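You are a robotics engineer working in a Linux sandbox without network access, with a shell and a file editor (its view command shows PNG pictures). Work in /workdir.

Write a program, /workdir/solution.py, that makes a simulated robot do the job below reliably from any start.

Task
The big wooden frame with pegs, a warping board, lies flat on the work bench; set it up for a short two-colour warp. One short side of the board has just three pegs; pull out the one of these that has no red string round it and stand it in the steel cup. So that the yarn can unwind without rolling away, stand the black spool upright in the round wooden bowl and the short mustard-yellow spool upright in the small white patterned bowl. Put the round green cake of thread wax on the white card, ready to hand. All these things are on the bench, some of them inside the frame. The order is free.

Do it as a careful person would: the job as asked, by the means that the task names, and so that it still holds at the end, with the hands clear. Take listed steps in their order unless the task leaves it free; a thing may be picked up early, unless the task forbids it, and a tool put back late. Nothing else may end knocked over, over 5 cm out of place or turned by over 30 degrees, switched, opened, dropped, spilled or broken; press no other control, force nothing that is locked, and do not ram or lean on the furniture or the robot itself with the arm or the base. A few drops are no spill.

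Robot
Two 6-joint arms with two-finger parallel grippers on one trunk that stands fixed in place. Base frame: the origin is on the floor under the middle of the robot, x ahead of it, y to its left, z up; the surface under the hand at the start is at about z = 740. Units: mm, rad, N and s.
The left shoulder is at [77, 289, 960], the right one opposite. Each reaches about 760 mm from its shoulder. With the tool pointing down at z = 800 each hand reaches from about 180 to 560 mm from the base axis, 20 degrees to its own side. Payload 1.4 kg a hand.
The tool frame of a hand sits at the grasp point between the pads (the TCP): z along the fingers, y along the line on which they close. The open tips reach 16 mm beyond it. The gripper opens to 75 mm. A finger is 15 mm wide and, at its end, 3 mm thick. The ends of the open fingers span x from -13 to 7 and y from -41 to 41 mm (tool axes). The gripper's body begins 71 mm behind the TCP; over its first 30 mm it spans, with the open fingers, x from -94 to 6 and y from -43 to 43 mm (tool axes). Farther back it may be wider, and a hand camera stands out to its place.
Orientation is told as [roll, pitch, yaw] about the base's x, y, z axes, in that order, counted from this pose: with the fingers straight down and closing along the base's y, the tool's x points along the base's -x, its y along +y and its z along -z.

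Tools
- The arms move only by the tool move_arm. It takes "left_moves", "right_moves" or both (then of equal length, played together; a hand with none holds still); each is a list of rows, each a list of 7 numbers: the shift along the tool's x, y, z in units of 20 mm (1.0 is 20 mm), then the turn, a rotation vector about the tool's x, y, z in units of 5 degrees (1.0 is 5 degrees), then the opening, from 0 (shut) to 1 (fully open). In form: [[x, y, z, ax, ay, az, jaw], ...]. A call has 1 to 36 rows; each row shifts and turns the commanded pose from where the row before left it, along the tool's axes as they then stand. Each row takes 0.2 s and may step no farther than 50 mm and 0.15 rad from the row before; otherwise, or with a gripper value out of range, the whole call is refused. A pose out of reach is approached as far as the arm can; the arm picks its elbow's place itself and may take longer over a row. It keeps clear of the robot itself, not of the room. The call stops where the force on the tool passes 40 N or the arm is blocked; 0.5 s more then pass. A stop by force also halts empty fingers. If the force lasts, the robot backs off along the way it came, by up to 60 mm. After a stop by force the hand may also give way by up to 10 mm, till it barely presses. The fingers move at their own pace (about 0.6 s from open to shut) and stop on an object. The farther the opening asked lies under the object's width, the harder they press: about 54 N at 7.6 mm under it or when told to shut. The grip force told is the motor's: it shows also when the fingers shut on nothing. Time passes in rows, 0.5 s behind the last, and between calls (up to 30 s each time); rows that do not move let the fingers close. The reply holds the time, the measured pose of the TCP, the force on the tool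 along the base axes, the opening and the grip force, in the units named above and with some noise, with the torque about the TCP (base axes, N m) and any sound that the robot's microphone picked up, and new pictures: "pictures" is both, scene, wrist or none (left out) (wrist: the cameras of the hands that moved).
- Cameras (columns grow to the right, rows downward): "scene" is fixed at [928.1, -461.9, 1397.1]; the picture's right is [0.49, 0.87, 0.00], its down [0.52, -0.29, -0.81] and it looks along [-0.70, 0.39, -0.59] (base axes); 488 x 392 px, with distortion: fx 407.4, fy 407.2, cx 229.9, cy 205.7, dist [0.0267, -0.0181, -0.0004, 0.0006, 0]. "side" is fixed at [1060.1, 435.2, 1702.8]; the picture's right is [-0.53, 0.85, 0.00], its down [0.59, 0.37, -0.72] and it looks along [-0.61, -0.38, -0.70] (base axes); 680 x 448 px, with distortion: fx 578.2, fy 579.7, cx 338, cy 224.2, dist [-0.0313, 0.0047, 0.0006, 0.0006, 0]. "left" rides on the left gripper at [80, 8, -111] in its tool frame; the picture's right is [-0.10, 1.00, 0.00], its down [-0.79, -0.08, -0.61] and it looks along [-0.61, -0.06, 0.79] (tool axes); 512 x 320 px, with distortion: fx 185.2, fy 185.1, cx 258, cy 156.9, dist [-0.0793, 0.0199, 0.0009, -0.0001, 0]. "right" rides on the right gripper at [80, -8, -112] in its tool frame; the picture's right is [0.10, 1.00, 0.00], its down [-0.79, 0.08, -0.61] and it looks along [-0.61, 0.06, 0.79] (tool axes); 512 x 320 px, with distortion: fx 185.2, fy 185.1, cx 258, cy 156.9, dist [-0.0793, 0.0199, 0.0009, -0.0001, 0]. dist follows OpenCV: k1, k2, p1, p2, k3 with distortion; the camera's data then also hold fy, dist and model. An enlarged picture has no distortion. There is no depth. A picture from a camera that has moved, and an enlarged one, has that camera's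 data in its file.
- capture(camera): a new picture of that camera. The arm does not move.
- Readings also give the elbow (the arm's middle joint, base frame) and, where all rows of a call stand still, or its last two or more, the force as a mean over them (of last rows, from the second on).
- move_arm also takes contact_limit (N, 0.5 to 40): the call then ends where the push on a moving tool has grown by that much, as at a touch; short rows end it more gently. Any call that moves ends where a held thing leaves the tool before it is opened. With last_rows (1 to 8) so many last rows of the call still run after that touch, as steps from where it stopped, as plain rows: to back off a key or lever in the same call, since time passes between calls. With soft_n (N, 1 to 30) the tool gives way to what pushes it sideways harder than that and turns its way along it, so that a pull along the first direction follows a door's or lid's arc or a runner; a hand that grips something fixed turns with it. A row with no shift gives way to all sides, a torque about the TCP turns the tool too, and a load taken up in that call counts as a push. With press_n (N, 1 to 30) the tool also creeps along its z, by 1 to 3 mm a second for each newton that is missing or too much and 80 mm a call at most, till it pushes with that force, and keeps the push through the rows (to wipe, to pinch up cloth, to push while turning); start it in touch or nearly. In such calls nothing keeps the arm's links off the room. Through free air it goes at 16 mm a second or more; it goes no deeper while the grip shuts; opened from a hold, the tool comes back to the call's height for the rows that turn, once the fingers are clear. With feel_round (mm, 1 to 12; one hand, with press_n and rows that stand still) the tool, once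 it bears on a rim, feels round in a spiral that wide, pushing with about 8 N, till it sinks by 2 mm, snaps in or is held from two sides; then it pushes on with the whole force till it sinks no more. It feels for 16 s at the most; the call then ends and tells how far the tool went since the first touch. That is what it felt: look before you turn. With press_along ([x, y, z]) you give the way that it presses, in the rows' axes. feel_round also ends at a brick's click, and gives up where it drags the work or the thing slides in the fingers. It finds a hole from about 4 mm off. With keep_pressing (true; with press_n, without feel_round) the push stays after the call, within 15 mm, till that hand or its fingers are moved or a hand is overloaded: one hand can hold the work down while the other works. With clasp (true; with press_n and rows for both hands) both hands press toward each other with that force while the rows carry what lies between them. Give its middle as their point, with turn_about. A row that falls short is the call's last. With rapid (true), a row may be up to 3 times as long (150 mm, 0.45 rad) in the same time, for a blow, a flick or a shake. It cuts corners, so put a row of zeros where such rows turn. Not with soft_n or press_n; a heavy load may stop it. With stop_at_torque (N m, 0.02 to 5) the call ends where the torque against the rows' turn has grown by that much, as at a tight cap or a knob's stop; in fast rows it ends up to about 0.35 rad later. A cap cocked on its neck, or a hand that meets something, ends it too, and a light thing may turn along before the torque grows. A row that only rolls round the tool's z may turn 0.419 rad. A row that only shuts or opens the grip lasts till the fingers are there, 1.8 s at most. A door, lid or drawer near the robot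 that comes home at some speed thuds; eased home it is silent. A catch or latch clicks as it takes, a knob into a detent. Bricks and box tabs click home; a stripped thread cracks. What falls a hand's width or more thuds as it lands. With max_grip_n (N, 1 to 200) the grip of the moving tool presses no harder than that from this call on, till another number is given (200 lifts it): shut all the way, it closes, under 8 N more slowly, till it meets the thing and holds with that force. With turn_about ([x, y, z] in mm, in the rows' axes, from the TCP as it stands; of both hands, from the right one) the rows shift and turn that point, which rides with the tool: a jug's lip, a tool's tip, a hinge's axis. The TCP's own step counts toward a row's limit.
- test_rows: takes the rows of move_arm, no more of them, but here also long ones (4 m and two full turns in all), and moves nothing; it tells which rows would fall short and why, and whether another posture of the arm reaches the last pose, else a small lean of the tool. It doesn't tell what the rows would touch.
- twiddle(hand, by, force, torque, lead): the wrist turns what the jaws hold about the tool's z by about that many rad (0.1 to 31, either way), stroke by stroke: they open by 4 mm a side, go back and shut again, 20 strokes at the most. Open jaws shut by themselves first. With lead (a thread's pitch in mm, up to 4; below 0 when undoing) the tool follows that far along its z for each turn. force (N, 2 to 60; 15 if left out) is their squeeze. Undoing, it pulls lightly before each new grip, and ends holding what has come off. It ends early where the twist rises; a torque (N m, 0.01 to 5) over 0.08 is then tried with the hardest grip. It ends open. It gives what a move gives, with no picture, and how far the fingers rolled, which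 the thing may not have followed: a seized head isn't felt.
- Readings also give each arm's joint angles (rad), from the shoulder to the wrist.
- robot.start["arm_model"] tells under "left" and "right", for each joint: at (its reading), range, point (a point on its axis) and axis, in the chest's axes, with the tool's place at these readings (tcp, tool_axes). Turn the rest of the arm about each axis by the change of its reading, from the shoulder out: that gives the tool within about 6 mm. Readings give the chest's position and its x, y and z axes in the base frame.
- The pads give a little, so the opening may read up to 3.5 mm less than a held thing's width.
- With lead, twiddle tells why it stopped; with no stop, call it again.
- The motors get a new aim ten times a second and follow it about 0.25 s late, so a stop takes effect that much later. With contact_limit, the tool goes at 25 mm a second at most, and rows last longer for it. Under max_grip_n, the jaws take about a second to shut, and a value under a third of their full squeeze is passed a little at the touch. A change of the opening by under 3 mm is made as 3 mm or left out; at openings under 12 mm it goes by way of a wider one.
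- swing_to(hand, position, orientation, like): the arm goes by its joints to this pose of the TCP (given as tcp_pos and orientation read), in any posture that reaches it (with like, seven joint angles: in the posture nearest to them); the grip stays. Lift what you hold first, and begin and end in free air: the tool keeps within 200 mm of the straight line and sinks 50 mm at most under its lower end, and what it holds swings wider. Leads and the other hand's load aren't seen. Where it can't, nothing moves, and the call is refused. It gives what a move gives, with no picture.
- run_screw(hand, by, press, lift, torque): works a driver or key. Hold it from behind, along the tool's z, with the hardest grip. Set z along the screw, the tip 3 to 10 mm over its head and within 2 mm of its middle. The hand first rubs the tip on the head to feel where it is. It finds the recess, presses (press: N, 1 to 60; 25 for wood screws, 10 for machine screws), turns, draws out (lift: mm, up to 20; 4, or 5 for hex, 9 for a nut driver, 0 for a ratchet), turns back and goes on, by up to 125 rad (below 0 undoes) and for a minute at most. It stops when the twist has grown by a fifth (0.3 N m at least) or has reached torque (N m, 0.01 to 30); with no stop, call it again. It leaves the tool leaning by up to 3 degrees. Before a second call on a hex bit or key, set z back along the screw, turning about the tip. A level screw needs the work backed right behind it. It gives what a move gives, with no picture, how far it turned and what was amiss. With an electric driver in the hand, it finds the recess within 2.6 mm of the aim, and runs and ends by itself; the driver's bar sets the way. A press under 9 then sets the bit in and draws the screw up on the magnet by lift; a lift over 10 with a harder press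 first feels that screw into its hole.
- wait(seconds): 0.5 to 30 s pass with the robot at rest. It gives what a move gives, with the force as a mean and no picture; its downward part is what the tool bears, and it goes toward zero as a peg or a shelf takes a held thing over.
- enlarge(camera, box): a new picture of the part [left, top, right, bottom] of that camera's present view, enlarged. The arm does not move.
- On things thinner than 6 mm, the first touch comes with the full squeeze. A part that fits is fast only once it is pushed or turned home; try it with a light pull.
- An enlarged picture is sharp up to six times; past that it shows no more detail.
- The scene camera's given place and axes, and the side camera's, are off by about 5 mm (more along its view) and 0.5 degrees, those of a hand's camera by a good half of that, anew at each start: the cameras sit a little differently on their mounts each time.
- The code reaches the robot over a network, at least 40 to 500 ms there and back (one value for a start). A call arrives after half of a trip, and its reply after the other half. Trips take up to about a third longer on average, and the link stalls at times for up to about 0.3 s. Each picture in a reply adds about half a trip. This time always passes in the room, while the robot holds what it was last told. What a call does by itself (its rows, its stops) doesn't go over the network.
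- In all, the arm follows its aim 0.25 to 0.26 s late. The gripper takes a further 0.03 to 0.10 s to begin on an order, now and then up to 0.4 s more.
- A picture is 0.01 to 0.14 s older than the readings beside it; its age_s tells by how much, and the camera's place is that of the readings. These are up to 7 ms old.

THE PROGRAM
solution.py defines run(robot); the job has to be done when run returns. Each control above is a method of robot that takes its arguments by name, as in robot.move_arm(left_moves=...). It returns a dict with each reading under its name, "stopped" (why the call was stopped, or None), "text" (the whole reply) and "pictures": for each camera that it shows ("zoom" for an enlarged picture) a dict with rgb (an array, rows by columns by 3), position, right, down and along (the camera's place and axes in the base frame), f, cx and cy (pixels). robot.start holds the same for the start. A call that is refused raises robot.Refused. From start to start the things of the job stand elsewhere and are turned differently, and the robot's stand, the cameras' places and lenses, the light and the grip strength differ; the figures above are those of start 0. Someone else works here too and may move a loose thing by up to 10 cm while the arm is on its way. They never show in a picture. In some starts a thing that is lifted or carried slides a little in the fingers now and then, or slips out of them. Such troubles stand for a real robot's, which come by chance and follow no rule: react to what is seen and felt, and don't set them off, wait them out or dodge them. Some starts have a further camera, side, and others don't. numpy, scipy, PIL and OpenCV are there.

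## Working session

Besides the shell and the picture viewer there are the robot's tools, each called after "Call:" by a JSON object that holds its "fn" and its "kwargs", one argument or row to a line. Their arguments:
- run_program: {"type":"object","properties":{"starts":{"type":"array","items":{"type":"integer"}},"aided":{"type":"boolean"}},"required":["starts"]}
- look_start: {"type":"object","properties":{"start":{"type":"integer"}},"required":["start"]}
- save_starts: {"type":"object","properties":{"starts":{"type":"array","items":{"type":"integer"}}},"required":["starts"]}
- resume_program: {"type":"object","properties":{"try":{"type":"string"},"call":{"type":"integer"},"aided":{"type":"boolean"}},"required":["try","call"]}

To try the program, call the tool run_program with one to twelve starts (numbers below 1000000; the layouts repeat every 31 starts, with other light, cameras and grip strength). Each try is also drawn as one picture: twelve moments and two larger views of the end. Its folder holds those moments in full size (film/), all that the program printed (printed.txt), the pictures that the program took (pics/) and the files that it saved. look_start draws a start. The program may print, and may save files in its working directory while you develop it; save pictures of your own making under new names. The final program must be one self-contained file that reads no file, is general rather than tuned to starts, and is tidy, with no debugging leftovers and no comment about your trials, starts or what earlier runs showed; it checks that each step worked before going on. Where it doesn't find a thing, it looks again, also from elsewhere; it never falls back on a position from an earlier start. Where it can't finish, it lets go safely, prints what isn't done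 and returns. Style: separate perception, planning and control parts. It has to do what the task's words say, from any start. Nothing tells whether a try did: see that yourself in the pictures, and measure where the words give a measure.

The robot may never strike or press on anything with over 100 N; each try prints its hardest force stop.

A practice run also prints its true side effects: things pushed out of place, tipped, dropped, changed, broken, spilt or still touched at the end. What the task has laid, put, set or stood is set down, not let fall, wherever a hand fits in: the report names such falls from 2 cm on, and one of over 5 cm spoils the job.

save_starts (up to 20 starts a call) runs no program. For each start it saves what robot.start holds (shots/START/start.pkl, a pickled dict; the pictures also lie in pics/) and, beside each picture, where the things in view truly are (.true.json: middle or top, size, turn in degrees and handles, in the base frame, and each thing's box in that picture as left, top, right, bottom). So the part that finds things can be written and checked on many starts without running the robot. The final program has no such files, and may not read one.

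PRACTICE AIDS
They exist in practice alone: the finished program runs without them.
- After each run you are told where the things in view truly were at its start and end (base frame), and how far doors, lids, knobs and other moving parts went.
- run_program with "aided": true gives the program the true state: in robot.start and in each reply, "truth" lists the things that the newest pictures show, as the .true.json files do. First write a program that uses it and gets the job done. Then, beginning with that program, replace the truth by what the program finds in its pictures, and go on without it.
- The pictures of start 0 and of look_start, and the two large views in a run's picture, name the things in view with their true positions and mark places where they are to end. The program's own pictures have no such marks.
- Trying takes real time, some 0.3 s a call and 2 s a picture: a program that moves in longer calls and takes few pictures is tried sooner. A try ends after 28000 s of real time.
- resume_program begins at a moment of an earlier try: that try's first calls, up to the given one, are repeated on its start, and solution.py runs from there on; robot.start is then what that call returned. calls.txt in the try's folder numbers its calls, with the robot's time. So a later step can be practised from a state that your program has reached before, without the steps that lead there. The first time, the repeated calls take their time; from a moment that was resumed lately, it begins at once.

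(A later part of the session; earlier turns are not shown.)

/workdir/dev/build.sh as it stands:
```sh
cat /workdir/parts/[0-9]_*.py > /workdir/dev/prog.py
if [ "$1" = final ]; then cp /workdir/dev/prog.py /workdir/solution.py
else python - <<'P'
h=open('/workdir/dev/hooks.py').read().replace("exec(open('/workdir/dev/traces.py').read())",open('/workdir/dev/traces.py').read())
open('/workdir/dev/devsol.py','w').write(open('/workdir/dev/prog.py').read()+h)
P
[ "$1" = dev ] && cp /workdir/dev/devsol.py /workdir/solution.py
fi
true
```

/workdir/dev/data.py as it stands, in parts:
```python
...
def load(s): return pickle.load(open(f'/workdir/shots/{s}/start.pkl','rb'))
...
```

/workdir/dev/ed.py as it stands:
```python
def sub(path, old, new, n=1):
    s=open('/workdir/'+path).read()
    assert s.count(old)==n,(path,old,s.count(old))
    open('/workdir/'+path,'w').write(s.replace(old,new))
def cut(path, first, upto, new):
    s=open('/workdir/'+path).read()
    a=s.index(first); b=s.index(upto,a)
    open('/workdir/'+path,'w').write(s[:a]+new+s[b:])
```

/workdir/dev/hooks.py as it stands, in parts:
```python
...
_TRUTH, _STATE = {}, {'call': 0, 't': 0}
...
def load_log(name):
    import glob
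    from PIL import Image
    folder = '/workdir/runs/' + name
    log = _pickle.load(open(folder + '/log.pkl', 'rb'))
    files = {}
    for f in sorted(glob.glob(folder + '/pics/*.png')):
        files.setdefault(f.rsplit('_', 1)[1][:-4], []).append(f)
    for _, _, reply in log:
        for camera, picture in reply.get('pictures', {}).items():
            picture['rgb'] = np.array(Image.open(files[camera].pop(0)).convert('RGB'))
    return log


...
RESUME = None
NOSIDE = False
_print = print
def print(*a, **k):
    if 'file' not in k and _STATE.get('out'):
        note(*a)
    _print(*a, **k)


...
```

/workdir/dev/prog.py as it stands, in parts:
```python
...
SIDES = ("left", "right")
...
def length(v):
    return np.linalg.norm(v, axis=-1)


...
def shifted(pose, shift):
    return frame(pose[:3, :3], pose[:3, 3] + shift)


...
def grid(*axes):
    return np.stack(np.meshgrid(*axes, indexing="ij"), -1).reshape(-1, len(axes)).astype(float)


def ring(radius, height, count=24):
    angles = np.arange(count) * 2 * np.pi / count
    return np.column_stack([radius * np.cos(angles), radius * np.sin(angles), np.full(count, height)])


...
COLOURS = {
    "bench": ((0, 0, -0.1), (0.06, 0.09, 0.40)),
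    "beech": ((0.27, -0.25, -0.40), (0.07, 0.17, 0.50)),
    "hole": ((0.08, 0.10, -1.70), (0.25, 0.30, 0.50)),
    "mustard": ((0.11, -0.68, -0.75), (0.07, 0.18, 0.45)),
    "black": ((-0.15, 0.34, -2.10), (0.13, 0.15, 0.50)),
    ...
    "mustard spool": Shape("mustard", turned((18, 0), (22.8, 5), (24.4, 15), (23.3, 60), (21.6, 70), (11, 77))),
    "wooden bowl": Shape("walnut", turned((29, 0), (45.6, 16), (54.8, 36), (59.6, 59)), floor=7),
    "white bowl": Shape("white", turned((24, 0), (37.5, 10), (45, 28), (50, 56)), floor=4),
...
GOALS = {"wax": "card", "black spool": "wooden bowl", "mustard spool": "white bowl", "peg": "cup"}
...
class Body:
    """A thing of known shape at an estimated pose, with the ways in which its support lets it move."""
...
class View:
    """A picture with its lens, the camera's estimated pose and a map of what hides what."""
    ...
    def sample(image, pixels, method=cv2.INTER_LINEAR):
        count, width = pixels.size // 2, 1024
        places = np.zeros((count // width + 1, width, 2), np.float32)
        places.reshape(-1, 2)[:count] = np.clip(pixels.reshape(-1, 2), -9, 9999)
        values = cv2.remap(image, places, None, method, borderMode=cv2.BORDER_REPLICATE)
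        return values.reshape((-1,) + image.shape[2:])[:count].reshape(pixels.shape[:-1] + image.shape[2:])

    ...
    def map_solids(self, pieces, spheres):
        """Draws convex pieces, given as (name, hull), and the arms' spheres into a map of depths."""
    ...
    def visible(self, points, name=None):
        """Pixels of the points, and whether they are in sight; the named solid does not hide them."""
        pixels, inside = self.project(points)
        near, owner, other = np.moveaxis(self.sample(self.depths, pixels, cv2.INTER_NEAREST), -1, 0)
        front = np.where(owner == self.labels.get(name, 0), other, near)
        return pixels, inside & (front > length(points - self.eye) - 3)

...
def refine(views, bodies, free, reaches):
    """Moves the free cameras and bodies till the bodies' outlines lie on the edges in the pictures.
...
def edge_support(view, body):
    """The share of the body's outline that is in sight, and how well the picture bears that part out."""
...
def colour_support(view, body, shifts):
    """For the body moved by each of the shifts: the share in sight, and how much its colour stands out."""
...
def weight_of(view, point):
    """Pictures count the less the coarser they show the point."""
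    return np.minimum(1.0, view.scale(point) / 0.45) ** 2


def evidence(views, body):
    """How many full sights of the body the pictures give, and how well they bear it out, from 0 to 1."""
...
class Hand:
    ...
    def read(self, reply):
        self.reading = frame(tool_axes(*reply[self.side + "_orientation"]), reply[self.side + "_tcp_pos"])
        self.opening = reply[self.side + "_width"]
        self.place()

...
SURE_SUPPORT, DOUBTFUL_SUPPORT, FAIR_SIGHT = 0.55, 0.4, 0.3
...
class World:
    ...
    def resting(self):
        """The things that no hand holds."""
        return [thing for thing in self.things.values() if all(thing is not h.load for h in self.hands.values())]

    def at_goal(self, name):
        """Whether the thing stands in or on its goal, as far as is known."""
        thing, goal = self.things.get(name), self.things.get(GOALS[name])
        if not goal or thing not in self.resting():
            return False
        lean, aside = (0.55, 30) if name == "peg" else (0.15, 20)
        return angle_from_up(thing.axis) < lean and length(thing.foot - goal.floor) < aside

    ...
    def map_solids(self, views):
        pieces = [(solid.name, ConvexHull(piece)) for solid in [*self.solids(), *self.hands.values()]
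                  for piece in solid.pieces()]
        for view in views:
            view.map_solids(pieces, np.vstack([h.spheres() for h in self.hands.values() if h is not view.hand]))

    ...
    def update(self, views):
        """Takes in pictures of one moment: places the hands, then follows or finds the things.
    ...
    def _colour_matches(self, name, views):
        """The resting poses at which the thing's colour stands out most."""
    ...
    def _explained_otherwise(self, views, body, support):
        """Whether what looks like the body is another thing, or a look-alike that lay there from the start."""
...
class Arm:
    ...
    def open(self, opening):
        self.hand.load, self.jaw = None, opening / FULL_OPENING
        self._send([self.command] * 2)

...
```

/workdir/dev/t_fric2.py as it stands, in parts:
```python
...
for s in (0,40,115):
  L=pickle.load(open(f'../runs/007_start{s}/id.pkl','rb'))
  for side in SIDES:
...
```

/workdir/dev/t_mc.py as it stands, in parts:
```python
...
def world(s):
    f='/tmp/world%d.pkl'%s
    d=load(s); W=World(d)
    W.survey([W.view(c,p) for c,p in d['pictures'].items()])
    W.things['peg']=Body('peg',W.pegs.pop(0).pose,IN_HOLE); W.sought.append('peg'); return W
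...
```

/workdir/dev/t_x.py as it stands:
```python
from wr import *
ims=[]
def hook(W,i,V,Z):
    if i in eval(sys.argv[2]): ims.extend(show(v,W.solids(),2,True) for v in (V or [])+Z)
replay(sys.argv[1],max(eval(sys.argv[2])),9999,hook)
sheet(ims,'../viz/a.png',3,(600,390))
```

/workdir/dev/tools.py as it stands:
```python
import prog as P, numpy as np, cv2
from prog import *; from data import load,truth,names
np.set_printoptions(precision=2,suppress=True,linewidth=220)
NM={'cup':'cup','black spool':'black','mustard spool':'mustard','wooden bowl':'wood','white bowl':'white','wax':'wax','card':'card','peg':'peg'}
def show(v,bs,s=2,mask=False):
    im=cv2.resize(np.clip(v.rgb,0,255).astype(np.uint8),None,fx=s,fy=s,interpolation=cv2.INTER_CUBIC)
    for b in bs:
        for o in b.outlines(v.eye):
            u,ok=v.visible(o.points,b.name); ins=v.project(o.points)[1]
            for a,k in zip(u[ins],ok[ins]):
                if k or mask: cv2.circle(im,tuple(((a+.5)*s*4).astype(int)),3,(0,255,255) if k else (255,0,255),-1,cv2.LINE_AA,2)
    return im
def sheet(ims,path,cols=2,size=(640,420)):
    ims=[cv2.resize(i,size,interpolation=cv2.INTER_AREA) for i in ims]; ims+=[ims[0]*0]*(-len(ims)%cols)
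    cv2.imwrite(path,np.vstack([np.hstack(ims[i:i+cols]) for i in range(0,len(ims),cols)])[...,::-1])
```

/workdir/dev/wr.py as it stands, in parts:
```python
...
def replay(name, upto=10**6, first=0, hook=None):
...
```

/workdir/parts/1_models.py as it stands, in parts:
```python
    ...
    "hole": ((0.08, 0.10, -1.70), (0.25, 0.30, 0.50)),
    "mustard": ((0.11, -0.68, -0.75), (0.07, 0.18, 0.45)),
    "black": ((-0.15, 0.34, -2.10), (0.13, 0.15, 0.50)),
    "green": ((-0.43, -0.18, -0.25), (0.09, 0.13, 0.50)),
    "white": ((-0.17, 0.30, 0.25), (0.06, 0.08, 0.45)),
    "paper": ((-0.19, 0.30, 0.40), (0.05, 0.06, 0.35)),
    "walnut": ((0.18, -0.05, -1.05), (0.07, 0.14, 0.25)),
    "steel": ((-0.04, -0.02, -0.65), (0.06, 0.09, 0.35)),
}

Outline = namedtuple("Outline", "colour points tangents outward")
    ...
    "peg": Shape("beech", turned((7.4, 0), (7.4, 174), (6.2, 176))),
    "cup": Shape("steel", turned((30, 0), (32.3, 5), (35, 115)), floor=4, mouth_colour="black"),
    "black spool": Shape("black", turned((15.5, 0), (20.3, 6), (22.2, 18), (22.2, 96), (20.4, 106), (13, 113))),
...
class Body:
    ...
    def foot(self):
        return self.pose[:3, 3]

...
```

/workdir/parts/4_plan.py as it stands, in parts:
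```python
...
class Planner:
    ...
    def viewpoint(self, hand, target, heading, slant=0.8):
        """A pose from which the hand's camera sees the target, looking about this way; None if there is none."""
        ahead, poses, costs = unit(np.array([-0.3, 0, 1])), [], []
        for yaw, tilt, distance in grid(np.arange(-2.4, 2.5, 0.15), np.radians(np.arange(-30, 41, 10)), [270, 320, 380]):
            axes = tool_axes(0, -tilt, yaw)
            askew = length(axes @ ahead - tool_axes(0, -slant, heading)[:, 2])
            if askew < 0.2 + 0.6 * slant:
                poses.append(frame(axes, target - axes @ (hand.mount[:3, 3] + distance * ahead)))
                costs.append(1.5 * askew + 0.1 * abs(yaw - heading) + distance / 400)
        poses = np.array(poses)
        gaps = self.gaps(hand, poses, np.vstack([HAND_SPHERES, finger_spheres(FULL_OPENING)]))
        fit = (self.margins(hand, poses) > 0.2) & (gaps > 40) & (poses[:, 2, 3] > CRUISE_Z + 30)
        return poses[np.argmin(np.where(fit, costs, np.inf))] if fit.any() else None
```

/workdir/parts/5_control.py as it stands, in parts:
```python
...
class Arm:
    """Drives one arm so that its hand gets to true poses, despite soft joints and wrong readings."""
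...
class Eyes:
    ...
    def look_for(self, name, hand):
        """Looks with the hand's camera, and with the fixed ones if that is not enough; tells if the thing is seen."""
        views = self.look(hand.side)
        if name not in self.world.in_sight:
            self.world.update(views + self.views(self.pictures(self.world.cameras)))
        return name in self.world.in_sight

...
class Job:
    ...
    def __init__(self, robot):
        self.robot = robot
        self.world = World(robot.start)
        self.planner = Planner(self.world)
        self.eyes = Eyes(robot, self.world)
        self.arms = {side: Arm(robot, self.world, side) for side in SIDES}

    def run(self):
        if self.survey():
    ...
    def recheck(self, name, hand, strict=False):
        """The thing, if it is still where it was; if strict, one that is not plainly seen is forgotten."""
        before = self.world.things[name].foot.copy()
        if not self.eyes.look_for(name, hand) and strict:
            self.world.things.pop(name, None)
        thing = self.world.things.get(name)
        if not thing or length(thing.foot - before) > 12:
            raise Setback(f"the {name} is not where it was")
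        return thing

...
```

View /workdir/viz/a.png

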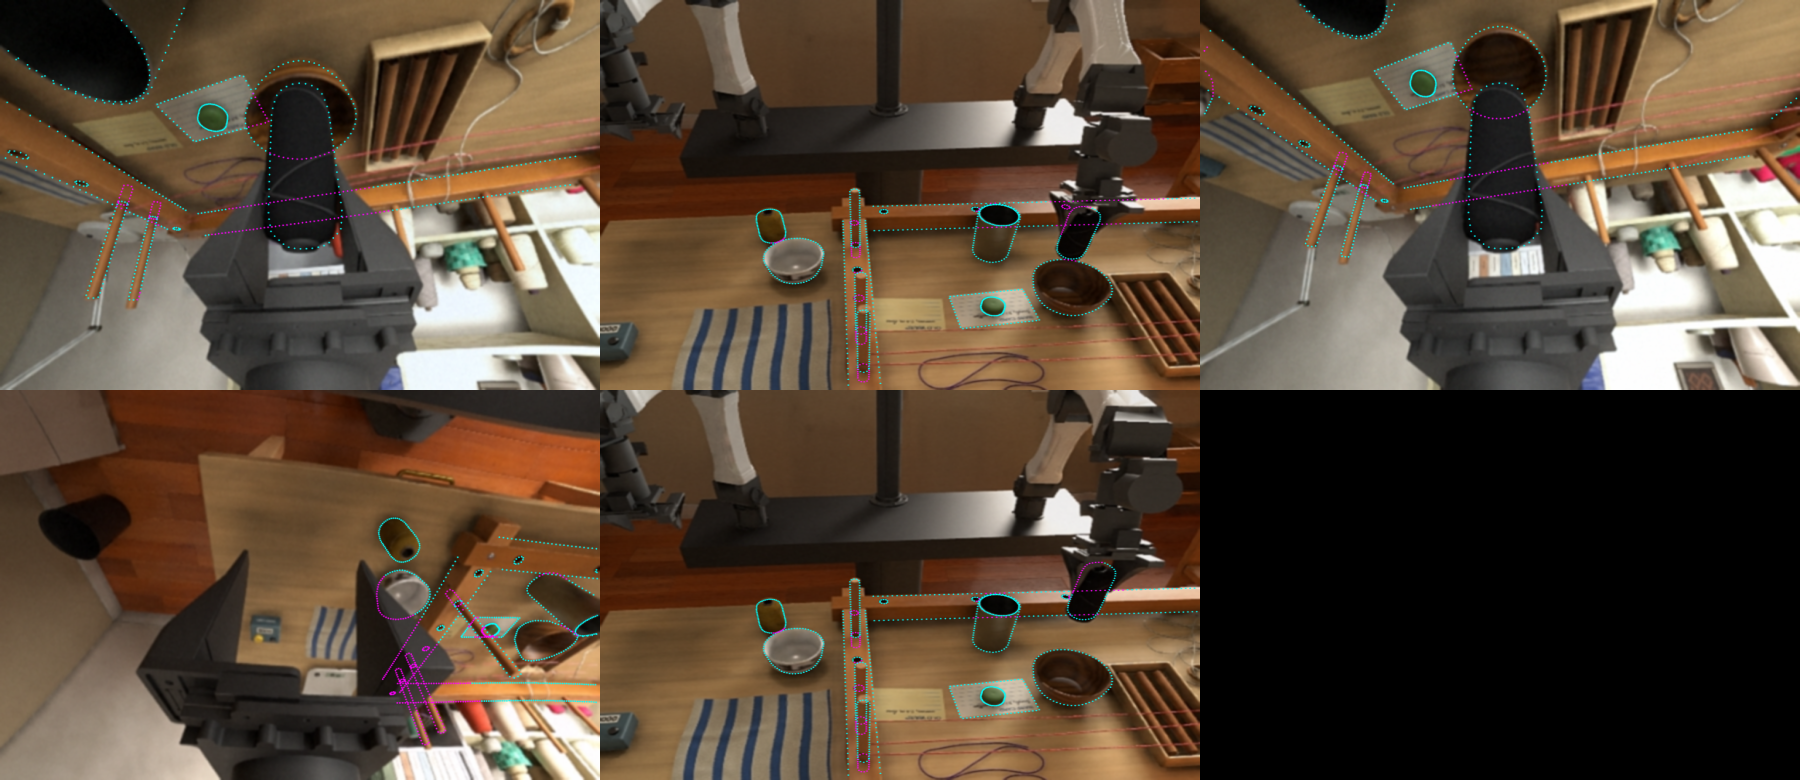

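```bash
cd /workdir/dev; export OMP_NUM_THREADS=1; cat > t_ev.py <<'P'
from wr import *
name=sys.argv[3] if len(sys.argv)>3 else 'wooden bowl'
def hook(W,i,V,Z):
    if i in eval(sys.argv[2]) and name in W.things:
        b=W.things[name]
        for v in V or []:
            sh,e=edge_support(v,b); s2,c=colour_support(v,b,np.zeros((1,3)))
            pts=b.floor+np.vstack([ring(10,0,8),ring(35,15,16),ring(48,40,16)])
            px,seen=v.visible(pts,name); t=v.sample(v.tint,px[seen])-v.bench_tint
            print(i,v.camera,'share %.2f edges %.2f colour %.2f'%(sh,e,c[0]),'w %.2f'%weight_of(v,b.middle),'tint',np.round(np.median(t,0),2).tolist() if len(t) else None,'bench',np.round(v.bench_tint,2).tolist(),flush=True)
replay(sys.argv[1],max(eval(sys.argv[2])),9999,hook)
P
python t_ev.py 022_start402 "[7,11,52,65,66,71]"; echo; python t_ev.py 022_start404 "[56,60,64,73,80,85,103,111,120,179,197]"; python t_x.py 022_start404 "[85,111,179]"
```

```text
7 right share 0.61 edges 0.87 colour 0.73 w 0.54 tint [0.17, -0.07, -1.0] bench [0.29, -0.41, 4.79]
7 scene share 1.00 edges 0.75 colour 0.40 w 1.00 tint [0.25, -0.18, -1.04] bench [0.28, -0.44, 4.58]
52 left share 0.64 edges 0.62 colour 0.25 w 1.00 tint [0.24, -0.39, -0.78] bench [0.23, -0.38, 4.41]
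66 left share 0.77 edges 0.51 colour 0.07 w 1.00 tint [0.22, -0.12, -1.33] bench [0.23, -0.38, 4.46]
66 scene share 0.94 edges 0.70 colour 0.39 w 1.00 tint [0.24, -0.21, -1.12] bench [0.28, -0.45, 4.54]
71 left share 0.75 edges 0.50 colour 0.39 w 1.00 tint [0.23, -0.22, -1.28] bench [0.24, -0.39, 4.45]
71 right share 0.89 edges 0.72 colour 0.40 w 0.25 tint [0.19, -0.1, -0.83] bench [0.28, -0.43, 4.56]
71 scene share 1.00 edges 0.75 colour 0.40 w 1.00 tint [0.23, -0.16, -1.03] bench [0.28, -0.44, 4.55]

64 left share 0.78 edges 0.52 colour -0.10 w 1.00 tint [0.3, -0.02, -1.86] bench [0.35, -0.49, 4.65]
64 scene share 0.75 edges 0.79 colour -0.10 w 1.00 tint [0.23, 0.03, -1.59] bench [0.32, -0.47, 4.72]
73 left share 0.83 edges 0.59 colour -0.05 w 1.00 tint [0.28, -0.07, -1.93] bench [0.35, -0.49, 4.66]
80 right share 0.00 edges 0.00 colour 0.00 w 0.64 tint None bench [0.31, -0.48, 4.72]
80 scene share 0.86 edges 0.76 colour -0.08 w 1.00 tint [0.25, 0.02, -1.54] bench [0.32, -0.47, 4.76]
85 left share 0.00 edges 0.00 colour 0.17 w 0.51 tint None bench [0.36, -0.48, 4.57]
85 right share 0.20 edges 0.03 colour 0.20 w 0.51 tint None bench [0.31, -0.48, 4.79]
85 scene share 0.86 edges 0.54 colour 0.38 w 1.00 tint [0.1, -0.07, -1.06] bench [0.32, -0.47, 4.75]
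111 right share 0.11 edges 0.45 colour 0.02 w 0.35 tint [-0.02, 0.07, -0.51] bench [0.31, -0.47, 4.81]
111 scene share 0.86 edges 0.53 colour 0.37 w 1.00 tint [0.09, -0.1, -1.08] bench [0.32, -0.47, 4.75]
120 right share 0.41 edges 0.06 colour 0.18 w 0.32 tint [0.01, 0.06, -0.49] bench [0.31, -0.47, 4.72]
120 scene share 0.86 edges 0.54 colour 0.37 w 1.00 tint [0.09, -0.08, -1.07] bench [0.32, -0.47, 4.76]
179 scene share 0.86 edges 0.58 colour 0.35 w 1.00 tint [0.1, -0.07, -1.05] bench [0.32, -0.47, 4.75]
197 left share 0.81 edges 0.68 colour 0.32 w 1.00 tint [0.24, -0.22, -1.29] bench [0.36, -0.49, 4.73]
197 scene share 0.84 edges 0.80 colour 0.21 w 1.00 tint [0.2, -0.1, -1.08] bench [0.32, -0.47, 4.74]
```

View /workdir/viz/a.png

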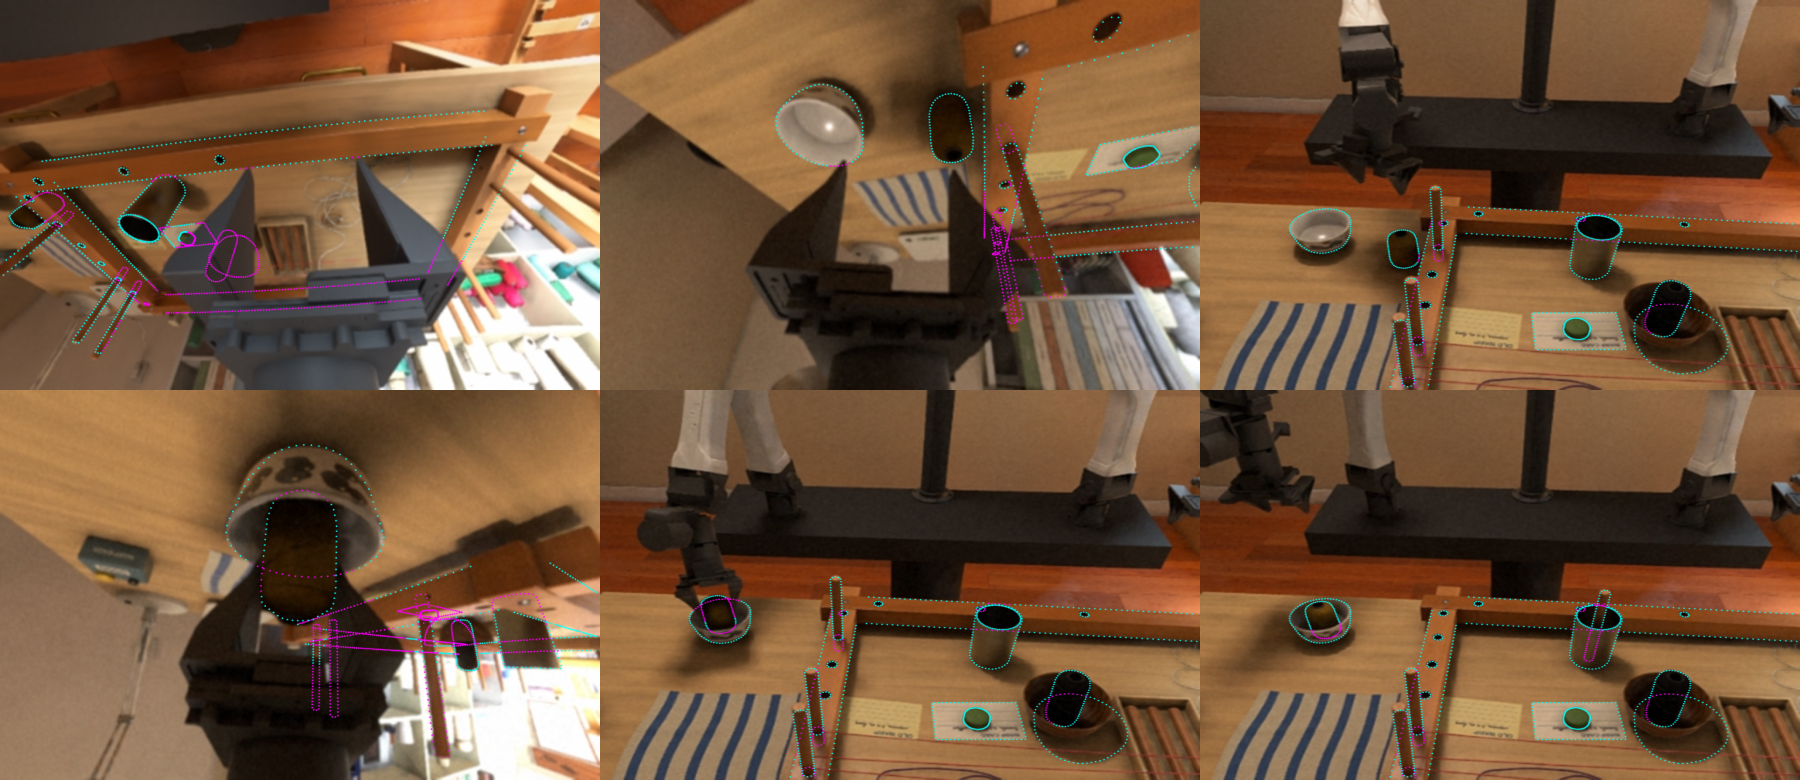

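```bash
cd /workdir/dev; export OMP_NUM_THREADS=1; ls -d ../runs/01[0-9]* ../runs/02* | tr '\n' ' ' | sed 's/\.\.\/runs\///g'; df -h /workdir | tail -1; cat > mk_looks.py <<'P'
"""Stores, for each look of the recorded tries, the world's state and the views' poses."""
from wr import *
import pickle, copy, glob, os
from PIL import Image
for name in sys.argv[1:]:
    if os.path.exists('looks/%s.pkl'%name): continue
    out=[]
    folder='/workdir/runs/'+name
    log=pickle.load(open(folder+'/log.pkl','rb')); files={}
    for f in sorted(glob.glob(folder+'/pics/*.png')): files.setdefault(f.rsplit('_',1)[1][:-4],[]).append(f)
    pics={}
    for i,(_,_,r) in enumerate(log):
        for c,p in r.get('pictures',{}).items(): pics[i,c]=(files[c].pop(0),p)
    def hook(W,i,V,Z):
        if not V: return
        w=copy.copy(W); w.first_views=[]
        vs=[]
        for v in V:
            j=max(k for k,c in pics if c==v.camera and k<=i)
            vs.append((v.camera,pics[j,v.camera],v.pose,v.bench_tint))
        truth={n:t for n,t in D._TRUTH.items() if i-t['call']<5}
        out.append(pickle.dumps((i,w,vs,truth)))
    D._TRUTH.clear()
    try: replay(name,10**6,10**6,hook)
    except Exception as e: print(name,'failed',repr(e))
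    pickle.dump(out,open('looks/%s.pkl'%name,'wb'))
P
mkdir -p looks; R=$(ls -d ../runs/014* ../runs/015* ../runs/021* ../runs/022* | sed 's/.*\///'); A=$(echo "$R" | awk 'NR%2'); B=$(echo "$R" | awk 'NR%2==0'); (timeout 570 python mk_looks.py $A > /tmp/a.txt 2>&1 &) ; timeout 570 python mk_looks.py $B > /tmp/b.txt 2>&1; sleep 3; cat /tmp/a.txt /tmp/b.txt | tail; ls looks | wc -l
```

```text
010_start1 010_start2 013_start4 013_start5 013_start6 013_start7 013_start8 013_start9 014_start10 014_start11 014_start12 014_start13 014_start14 014_start15 014_start16 014_start17 015_start12 015_start17 015_start18 015_start19 015_start20 015_start21 015_start22 015_start23 016_start20 017_start20 018_start20 019_start24 019_start25 019_start26 019_start27 019_start28 019_start29 020_start20 020_start24 020_start25 020_start27 020_start30 021_start24 021_start25 021_start26 021_start27 021_start28 021_start29 021_start30 021_start300 022_start401 022_start402 022_start403 022_start404 022_start405 022_start406 022_start407 022_start408 /dev/vda        252G  3.7G   78G   5% /
32
```

```bash
cd /workdir/dev; export OMP_NUM_THREADS=1; cat > lk.py <<'P'
from wr import *
import pickle, glob, os
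from PIL import Image
D._STATE['quiet']=True
def looks(pattern='*',every=1,part=None):
    fs=sorted(glob.glob('/workdir/dev/looks/%s.pkl'%pattern))
    if part: fs=fs[part[0]::part[1]]
    for f in fs:
        for k,blob in enumerate(pickle.load(open(f,'rb'))):
            if k%every: continue
            i,W,vs,truth=pickle.loads(blob); V=[]
            for cam,(file,p),pose,tint in vs:
                v=View(dict(p,rgb=np.array(Image.open(file).convert('RGB'))),pose,tint); v.camera,v.hand=cam,W.hands.get(cam); V.append(v)
            W.map_solids(V)
            good={}
            for n,b in W.things.items():
                if n in truth and b in W.resting():
                    good[n]=length(b.middle-truth[n]['centre']-getattr(W,'_off',0))<9
            yield os.path.basename(f)[:-4],i,W,V,good
P
cat > t_cs.py <<'P'
from lk import *
part=(int(sys.argv[1]),2); out=[]
for run_,i,W,V,good in looks(every=2,part=part):
    for n,ok in good.items():
        if not ok: continue
        b=W.things[n]
        for v in V:
            got=[]
            old=v.visible
            def vis(p,name=None):
                r=old(p,name); got.append(r); return r
            v.visible=vis; sh,c=colour_support(v,b,np.zeros((1,3))); v.visible=old
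            if sh[0]<0.4: continue
            t=[(v.sample(v.tint,px[0][seen[0]])-v.bench_tint) for px,seen in got]
            out.append((run_,i,v.camera,n,sh[0],c[0],edge_support(v,b),weight_of(v,b.middle),t))
pickle.dump(out,open('cs%d.pkl'%part[0],'wb'))
P
(python t_cs.py 0 &) ; time python t_cs.py 1; sleep 10; cat > t_cs2.py <<'P'
import pickle, numpy as np
np.set_printoptions(precision=2,suppress=True,linewidth=200)
R=pickle.load(open('cs0.pkl','rb'))+pickle.load(open('cs1.pkl','rb'))
for n in sorted({r[3] for r in R}):
    for kind in ('scene','side','hand'):
        S=[r for r in R if r[3]==n and (r[2]==kind or kind=='hand' and r[2] in('left','right')) and r[7]*r[6][0]**2>0.3]
        if not S: continue
        c=np.array([r[5] for r in S]); e=np.array([r[6][1] for r in S]); s=(e+np.clip(c/0.6,0,1))/2
        t=np.vstack([r[8][0] for r in S])
        print('%-13s %-5s n%4d'%(n,kind,len(S)),'col',np.percentile(c,[2,10,50]),'edge',np.percentile(e,[2,10,50]),'sup',np.percentile(s,[2,10,50]),'tint',np.median(t,0),'sd',(np.percentile(t,84,axis=0)-np.percentile(t,16,axis=0))/2)
P
python t_cs2.py
```

```text
black spool   scene n 116 col [0.64 0.7  0.78] edge [0.83 0.85 0.94] sup [0.91 0.93 0.97] tint [-0.14  0.33 -2.22] sd [0.07 0.06 0.49]
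black spool   side  n  88 col [0.56 0.64 0.76] edge [0.7  0.75 0.89] sup [0.82 0.87 0.95] tint [-0.17  0.36 -2.06] sd [0.07 0.07 0.51]
black spool   hand  n 128 col [0.51 0.58 0.74] edge [0.78 0.82 0.93] sup [0.86 0.9  0.96] tint [-0.22  0.41 -1.61] sd [0.06 0.06 0.54]
card          scene n 164 col [0.72 0.79 0.88] edge [0.94 0.97 1.  ] sup [0.97 0.98 1.  ] tint [-0.18  0.28  0.35] sd [0.02 0.03 0.21]
card          side  n  93 col [0.83 0.85 0.88] edge [0.99 0.99 1.  ] sup [0.99 1.   1.  ] tint [-0.18  0.28  0.37] sd [0.02 0.03 0.19]
card          hand  n 265 col [0.59 0.76 0.88] edge [0.92 0.98 1.  ] sup [0.89 0.99 1.  ] tint [-0.17  0.28  0.31] sd [0.03 0.03 0.14]
cup           scene n 141 col [0.26 0.36 0.77] edge [0.53 0.59 0.68] sup [0.5  0.59 0.83] tint [-0.13  0.24 -2.15] sd [0.19 0.11 0.28]
cup           side  n  80 col [0.26 0.37 0.76] edge [0.44 0.57 0.66] sup [0.44 0.6  0.83] tint [-0.19  0.27 -2.23] sd [0.16 0.12 0.32]
cup           hand  n 228 col [0.22 0.41 0.68] edge [0.5  0.57 0.68] sup [0.47 0.65 0.82] tint [-0.21  0.28 -1.84] sd [0.1 0.1 0.6]
mustard spool scene n 152 col [0.54 0.59 0.7 ] edge [0.69 0.8  0.9 ] sup [0.84 0.89 0.95] tint [ 0.09 -0.65 -0.8 ] sd [0.04 0.21 0.45]
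mustard spool side  n  86 col [0.48 0.57 0.66] edge [0.78 0.82 0.89] sup [0.82 0.9  0.94] tint [ 0.08 -0.62 -0.74] sd [0.04 0.2  0.42]
mustard spool hand  n 113 col [0.27 0.41 0.6 ] edge [0.61 0.7  0.87] sup [0.53 0.73 0.93] tint [ 0.08 -0.63 -0.88] sd [0.09 0.23 0.4 ]
peg           scene n  68 col [-0.11  0.08  0.54] edge [0.51 0.64 0.78] sup [0.32 0.44 0.83] tint [ 0.29 -0.27 -0.7 ] sd [0.05 0.1  0.16]
peg           side  n  43 col [0.03 0.13 0.66] edge [0.55 0.59 0.73] sup [0.34 0.43 0.84] tint [ 0.26 -0.26 -0.59] sd [0.06 0.11 0.21]
peg           hand  n 119 col [0.17 0.42 0.7 ] edge [0.65 0.74 0.87] sup [0.48 0.75 0.93] tint [ 0.22 -0.16 -0.43] sd [0.07 0.1  0.43]
wax           scene n 154 col [0.6  0.71 0.82] edge [0.96 0.99 1.  ] sup [0.97 1.   1.  ] tint [-0.43 -0.16 -0.2 ] sd [0.04 0.1  0.31]
wax           side  n  97 col [0.78 0.8  0.85] edge [1. 1. 1.] sup [1. 1. 1.] tint [-0.45 -0.16 -0.17] sd [0.03 0.07 0.21]
wax           hand  n 361 col [0.67 0.77 0.85] edge [0.81 1.   1.  ] sup [0.9 1.  1. ] tint [-0.47 -0.22 -0.26] sd [0.05 0.06 0.19]
white bowl    scene n  94 col [0.22 0.31 0.57] edge [0.61 0.73 0.88] sup [0.51 0.67 0.9 ] tint [-0.15  0.28 -0.41] sd [0.05 0.05 0.39]
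white bowl    side  n  58 col [0.42 0.49 0.67] edge [0.74 0.8  0.9 ] sup [0.78 0.83 0.94] tint [-0.16  0.29 -0.26] sd [0.04 0.04 0.37]
white bowl    hand  n 151 col [0.15 0.35 0.59] edge [0.51 0.64 0.82] sup [0.44 0.65 0.88] tint [-0.18  0.33 -0.08] sd [0.05 0.06 0.42]
wooden bowl   scene n 112 col [0.09 0.16 0.28] edge [0.62 0.66 0.75] sup [0.39 0.5  0.61] tint [ 0.21 -0.09 -1.17] sd [0.09 0.18 0.42]
wooden bowl   side  n  64 col [0.06 0.11 0.24] edge [0.47 0.66 0.75] sup [0.28 0.48 0.58] tint [ 0.2  -0.08 -1.41] sd [0.1  0.17 0.52]
wooden bowl   hand  n 183 col [-0.    0.07  0.34] edge [0.45 0.52 0.74] sup [0.26 0.38 0.66] tint [ 0.2  -0.16 -1.13] sd [0.09 0.2  0.46]
real	1m0.768s
user	0m57.368s
sys	0m2.097s
```

```bash
cd /workdir/dev; export OMP_NUM_THREADS=1; cat > t_cs3.py <<'P'
import pickle, numpy as np, cv2
from scipy.optimize import minimize
from prog import COLOURS
np.set_printoptions(precision=2,suppress=True,linewidth=200)
R=pickle.load(open('cs0.pkl','rb'))+pickle.load(open('cs1.pkl','rb'))
def like(t,p): 
    o=(t-p[:3])/np.exp(p[3:]); return 1/(1+((o*o).sum(-1)/6)**2)
rows=[]
for n,col in (('wooden bowl','walnut'),('white bowl','white'),('cup','black'),('mustard spool','mustard')):
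    S=[r for r in R if r[3]==n and r[7]*r[6][0]**2>0.3]
    T=[np.vstack([r[8][k] for r in S]) for k in (0,1)]; I=[np.concatenate([np.full(len(r[8][k]),j) for j,r in enumerate(S)]) for k in (0,1)]
    def con(p):
        m=[(np.bincount(I[k],like(T[k],p),len(S))+0.3)/(np.bincount(I[k],minlength=len(S))+1) for k in (0,1)]
        return m[0]-m[1]
    p0=np.concatenate([COLOURS[col][0],np.log(COLOURS[col][1])])
    r=minimize(lambda p:np.mean(np.maximum(0.8-con(p),0)**2)+0.004*p[3:].sum(),p0,method='Nelder-Mead',options=dict(maxiter=1500))
    print(n,'old',np.percentile(con(p0),[1,5,25,50]),'new',np.percentile(con(r.x),[1,5,25,50]),r.x[:3],np.exp(r.x[3:]))
    ims=[]
    for a,b,ra,rb in ((0,2,(-.5,.6),(-3,1)),(1,2,(-1,.7),(-3,1)),(0,1,(-.5,.6),(-1,.7))):
        im=np.zeros((300,300,3),np.uint8)
        for k,ch in ((0,2),(1,1)):
            h=np.histogram2d(T[k][:,b],T[k][:,a],(100,100),(rb,ra))[0][::-1]
            im[...,ch]=cv2.resize(np.clip(255*np.sqrt(h/len(T[k])*300),0,255).astype(np.uint8),(300,300),interpolation=0)
        ims.append(im)
    rows.append(np.hstack(ims))
cv2.imwrite('../viz/a.png',np.vstack(rows[:2]))
P
python t_cs3.py
```

```text
wooden bowl old [-0.04  0.06  0.19  0.3 ] new [0.34 0.4  0.5  0.6 ] [ 0.24 -0.14 -1.5 ] [0.07 0.58 0.52]
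white bowl old [0.12 0.26 0.5  0.64] new [0.34 0.45 0.68 0.78] [-0.16  0.31 -0.39] [0.1  0.06 1.04]
cup old [0.18 0.32 0.51 0.72] new [0.31 0.45 0.67 0.74] [-0.14  0.26 -2.05] [0.38 0.22 0.41]
mustard spool old [0.31 0.45 0.6  0.66] new [0.46 0.57 0.67 0.72] [ 0.1  -0.67 -0.95] [0.12 0.16 0.9 ]
```

View /workdir/viz/a.png

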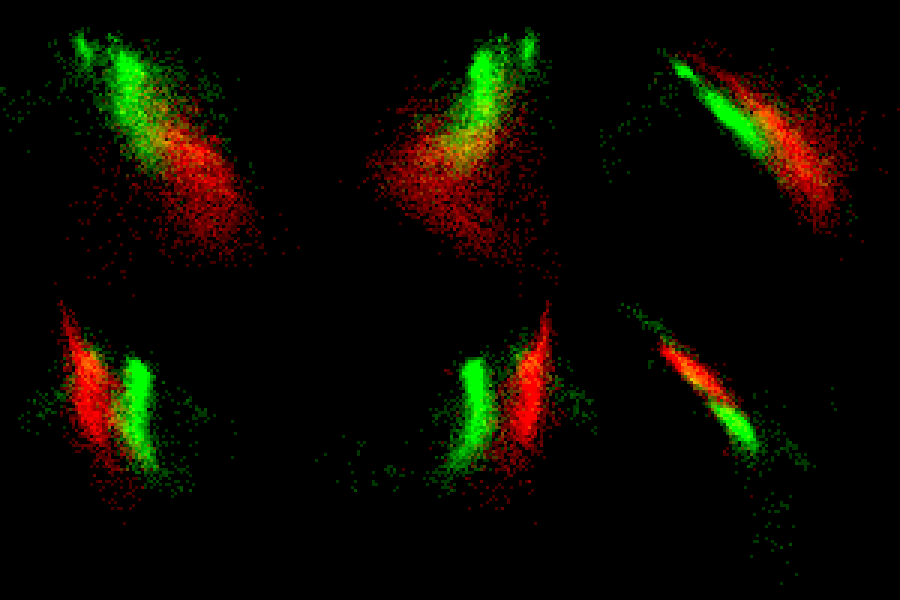

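```bash
cd /workdir/dev; export OMP_NUM_THREADS=1; cat > t_fp.py <<'P'
"""True support against the best false support: whole-bench search (fixed views) and near shifts (any view)."""
from lk import *
tag=sys.argv[1]
SETS={'old':{},
 'new':{'walnut':((0.24,-0.14,-1.5),(0.07,0.45,0.5)),'white':((-0.17,0.31,-0.3),(0.08,0.06,0.9)),'mustard':((0.10,-0.67,-0.9),(0.10,0.16,0.75)),'black':((-0.14,0.28,-2.05),(0.25,0.2,0.45))}}
COLOURS.update(SETS.get(tag,{}))
rng=np.random.default_rng(0); out=[]; last={}
NAMES=('wooden bowl','white bowl','cup','mustard spool','black spool')
for run_,i,W,V,good in looks(every=1):
    fixed=[v for v in V if v.camera=='scene']
    far=bool(fixed) and i-last.get((run_,1),-99)>70; near=i-last.get((run_,0),-99)>22
    if far: last[run_,1]=i
    if near: last[run_,0]=i
    W.first_views=[]; W.in_progress=False
    for n in NAMES:
        if not good.get(n): continue
        b=W.things[n]
        if far and not (n in GOALS and W.at_goal(n)):
            true=evidence(fixed,b); del W.things[n]; W.map_solids(fixed); best=(0,None)
            for m in W._colour_matches(n,fixed):
                for reaches in ((8,6,4),(4,3)): refine(fixed,[m],{m:8*m.freedom},reaches)
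                s,sup=evidence(fixed,m)
                if length(m.middle-b.middle)>15 and s>FAIR_SIGHT and sup>best[0] and not W._explained_otherwise(fixed,m,sup): best=(sup,m.foot-b.foot)
            W.things[n]=b; W.map_solids(fixed)
            out.append(('far',run_,i,n,true,best))
        if near:
            for v in V:
                true=evidence([v],b)
                if true[0]<FAIR_SIGHT: continue
                out.append(('true',run_,i,n,true,v.camera))
                a=rng.uniform(0,6.3); m=Body(n,shifted(b.pose,rng.uniform(20,70)*np.array([np.cos(a),np.sin(a),0])),b.freedom)
                refine([v],[m],{m:5*m.freedom},(6,4)); e=evidence([v],m)
                if length(m.middle-b.middle)>15 and e[0]>FAIR_SIGHT: out.append(('near',run_,i,n,e,m.foot-b.foot))
pickle.dump(out,open('fp_%s.pkl'%tag,'wb'))
P
cat > t_fp2.py <<'P'
import pickle,sys,numpy as np
np.set_printoptions(precision=2,suppress=True,linewidth=200)
for tag in sys.argv[1:]:
    R=pickle.load(open('fp_%s.pkl'%tag,'rb')); print(tag)
    for n in sorted({r[3] for r in R}):
        t=[r[4][1] for r in R if r[0]=='true' and r[3]==n]; e=[r[4][1] for r in R if r[0]=='near' and r[3]==n]
        F=[r for r in R if r[0]=='far' and r[3]==n]; f=[r[5][0] for r in F]; m=[r[4][1]-r[5][0] for r in F if r[4][0]>0.3]
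        print(' %-13s true(%d)'%(n,len(t)),np.percentile(t,[0,2,10,50]),'near(%d)'%len(e),np.percentile(e,[50,90,98,100]),'far(%d)'%len(f),np.percentile(f,[50,90,100]),'margin',np.percentile(m,[0,5,50]))
P
(timeout 570 python t_fp.py old &) ; time timeout 570 python t_fp.py new; sleep 8; python t_fp2.py old new
```

```text
old
 black spool   true(171) [0.85 0.87 0.91 0.97] near(157) [0.11 0.52 0.83 0.92] far(27) [0.49 0.67 0.73] margin [0.25 0.27 0.4 ]
 cup           true(210) [0.17 0.46 0.57 0.81] near(168) [0.08 0.31 0.43 0.57] far(66) [0.45 0.58 0.72] margin [-0.03  0.07  0.38]
 mustard spool true(184) [0.21 0.59 0.8  0.94] near(167) [0.07 0.42 0.64 0.89] far(38) [0.56 0.81 0.87] margin [0.08 0.11 0.39]
 white bowl    true(175) [0.37 0.46 0.66 0.91] near(145) [0.13 0.35 0.49 0.64] far(48) [0.42 0.62 0.74] margin [0.   0.15 0.45]
 wooden bowl   true(175) [0.21 0.32 0.48 0.65] near(145) [0.16 0.37 0.47 0.55] far(49) [0.46 0.55 0.65] margin [-0.2  -0.08  0.22]
new
 black spool   true(171) [0.67 0.7  0.75 0.95] near(157) [0.18 0.52 0.74 0.89] far(27) [0.57 0.67 0.75] margin [0.29 0.31 0.38]
 cup           true(210) [0.45 0.61 0.76 0.84] near(165) [0.09 0.31 0.45 0.51] far(66) [0.49 0.59 0.73] margin [0.06 0.2  0.38]
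 mustard spool true(184) [0.2  0.71 0.86 0.94] near(167) [0.08 0.43 0.7  0.89] far(38) [0.52 0.75 0.85] margin [0.1  0.12 0.45]
 white bowl    true(175) [0.39 0.61 0.83 0.93] near(146) [0.14 0.39 0.53 0.58] far(48) [0.44 0.64 0.73] margin [0.2  0.21 0.5 ]
 wooden bowl   true(175) [0.57 0.62 0.69 0.86] near(145) [0.19 0.4  0.52 0.59] far(49) [0.44 0.5  0.59] margin [0.06 0.15 0.39]
real	3m21.461s
user	3m16.732s
sys	0m1.304s
```

```bash
cd /workdir/dev; export OMP_NUM_THREADS=1; python - <<'P'
from ed import *
m='parts/1_models.py'
sub(m,'"mustard": ((0.11, -0.68, -0.75), (0.07, 0.18, 0.45)),','"mustard": ((0.10, -0.67, -0.90), (0.10, 0.16, 0.75)),',1)
sub(m,'"white": ((-0.17, 0.30, 0.25), (0.06, 0.08, 0.45)),','"white": ((-0.17, 0.31, -0.30), (0.08, 0.06, 0.90)),',1)
sub(m,'"walnut": ((0.18, -0.05, -1.05), (0.07, 0.14, 0.25)),','"walnut": ((0.24, -0.14, -1.50), (0.07, 0.45, 0.50)),',1)
sub(m,'    "steel": ((-0.04, -0.02, -0.65), (0.06, 0.09, 0.35)),\n','    "steel": ((-0.04, -0.02, -0.65), (0.06, 0.09, 0.35)),\n    "gloom": ((-0.14, 0.28, -2.05), (0.25, 0.20, 0.45)),\n',1)
sub(m,'mouth_colour="black"','mouth_colour="gloom"',1)
c='parts/5_control.py'
sub(c,'''        """The thing, if it is still where it was; if strict, one that is not plainly seen is forgotten."""
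        before = self.world.things[name].foot.copy()
        if not self.eyes.look_for(name, hand) and strict:
            self.world.things.pop(name, None)
''','''        """The thing, if it is still where it was.

        If strict, a thing that is not plainly seen is forgotten, unless it was missed here before and found again.
        """
        before = self.world.things[name].foot.copy()
        if not self.eyes.look_for(name, hand) and strict and length(before - self.missed_at.get(name, 0)) > 12:
            self.missed_at[name] = before
            self.world.things.pop(name, None)
''',1)
sub(c,'''        self.arms = {side: Arm(robot, self.world, side) for side in SIDES}
''','''        self.arms = {side: Arm(robot, self.world, side) for side in SIDES}
        self.missed_at = {}
''',1)
sub('parts/4_plan.py','''        for yaw, tilt, distance in grid(np.arange(-2.4, 2.5, 0.15), np.radians(np.arange(-30, 41, 10)), [270, 320, 380]):
''','''        tilts = np.radians(np.arange(-30, 41, 10))
        for yaw, tilt, distance in grid(np.arange(-2.4, 2.5, 0.15), tilts, [270, 320, 380]):
''',1)
P
sh build.sh; cat t_survey.py
```

```text
from tools import *; import sys,time
noside=len(sys.argv)>2
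for s in eval(sys.argv[1]):
    d=load(s); T=truth(s); t0=time.time()
    if noside: del d['pictures']['side']
    W=World(d); V=[W.view(c,p) for c,p in d['pictures'].items()]; ok=W.survey(V); t1=time.time()
    if not W.board: print(s,'NO FRAME'); continue
    off=Body('peg',W.board.peg_pose(1)).middle-T['peg']['centre']; yaw=np.arctan2(W.board.pose[1,0],W.board.pose[0,0])+np.radians(.15)
    o=''; F=[v for v in V if not v.hand]
    for n in LOOSE_THINGS:
        b=W.things.get(n); t=T.get(NM[n])
        if not b: o+=f' | {n} MISSING'; continue
        e=length(((b.foot-off-T['peg']['centre'])@spin(yaw*UP)+T['peg']['centre']-t['centre'])[:2]) if t else -1
        o+=' | %s %s%d/%d'%(n[:2],'BAD%.0f '%e if e>5 else '',100*evidence(V,b)[1],100*evidence(F,b)[1])
    print(s,'t%.0f'%(t1-t0),'fr',*[int(100*edge_support(v,W.board)[1]) for v in V],'off',off.round(0),'pegs',*[int(round(to_local(W.board.pose,p.foot)[0]/69)) for p in W.pegs],int(not W.doubtful_pegs),o,flush=True)
sheet([show(v,W.solids(),2,True) for v in V],'../viz/a.png')
```

```bash
cd /workdir/dev; export OMP_NUM_THREADS=1; (timeout 575 python t_survey.py "list(range(31))+list(range(200,240))" noside > /tmp/n.txt 2>&1 &) ; timeout 575 python t_survey.py "list(range(31))+list(range(200,225))" > /tmp/s.txt 2>&1; sleep 2; wc -l /tmp/n.txt /tmp/s.txt; python - <<'P'
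import re,numpy as np
for f in ('/tmp/n.txt','/tmp/s.txt'):
    L=open(f).read().splitlines(); print(f)
    for l in L:
        if 'BAD' in l or 'MISS' in l or 'NO F' in l or 'pegs 1 4 5 1' not in l: print(' ',l[:230])
    S=np.array([[int(x) for p in re.findall(r'(\d+)/(\d+)',l) for x in p] for l in L if len(re.findall(r'(\d+)/(\d+)',l))==7]); print(S.min(0))
P
```

```text
   67 /tmp/n.txt
   43 /tmp/s.txt
  110 total
/tmp/n.txt
  15 t9 fr 74 80 86 off [-14.   3.  -0.] pegs 1 5 6 0  | wh 97/97 | cu 86/88 | bl 98/98 | mu 96/93 | wa 99/99 | wo 83/87 | ca 98/98
  206 t9 fr 90 73 87 off [-7.  1. -0.] pegs 1 4 5 0  | wh 97/100 | cu 81/79 | bl 96/100 | mu 94/0 | wa 94/90 | wo 85/87 | ca 99/100
  211 t9 fr 89 72 82 off [-2. -2. -0.] pegs 1 2 4 0  | wh 97/100 | cu 80/87 | bl 98/98 | mu 94/95 | wa 99/100 | wo 87/90 | ca 99/100
  220 t8 fr 79 73 90 off [ 7. -1. -0.] pegs 1 4 5 0  | wh 96/96 | cu 85/89 | bl 99/99 | mu 95/95 | wa 98/100 | wo 82/86 | ca 98/98
  228 t8 fr 72 78 93 off [-2. -4. -0.] pegs 1 5 6 0  | wh 93/97 | cu 84/84 | bl 99/99 | mu 95/94 | wa 99/100 | wo 86/89 | ca 98/97
  232 t9 fr 83 88 88 off [-2. -0. -0.] pegs 1 4 5 0  | wh 96/96 | cu 85/86 | bl 90/86 | mu 97/96 | wa 98/100 | wo 85/86 | ca 99/99
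[85 77 76 74 86 86 88  0 92 89 71 73 97 96]
/tmp/s.txt
[86 85 77 78 88 83 88 79 95 94 73 75 98 98]
```

```bash
cd /workdir; sh dev/build.sh dev; sed -i "s/^NOSIDE = False/NOSIDE = True/" solution.py
```

```text
(no output)
```

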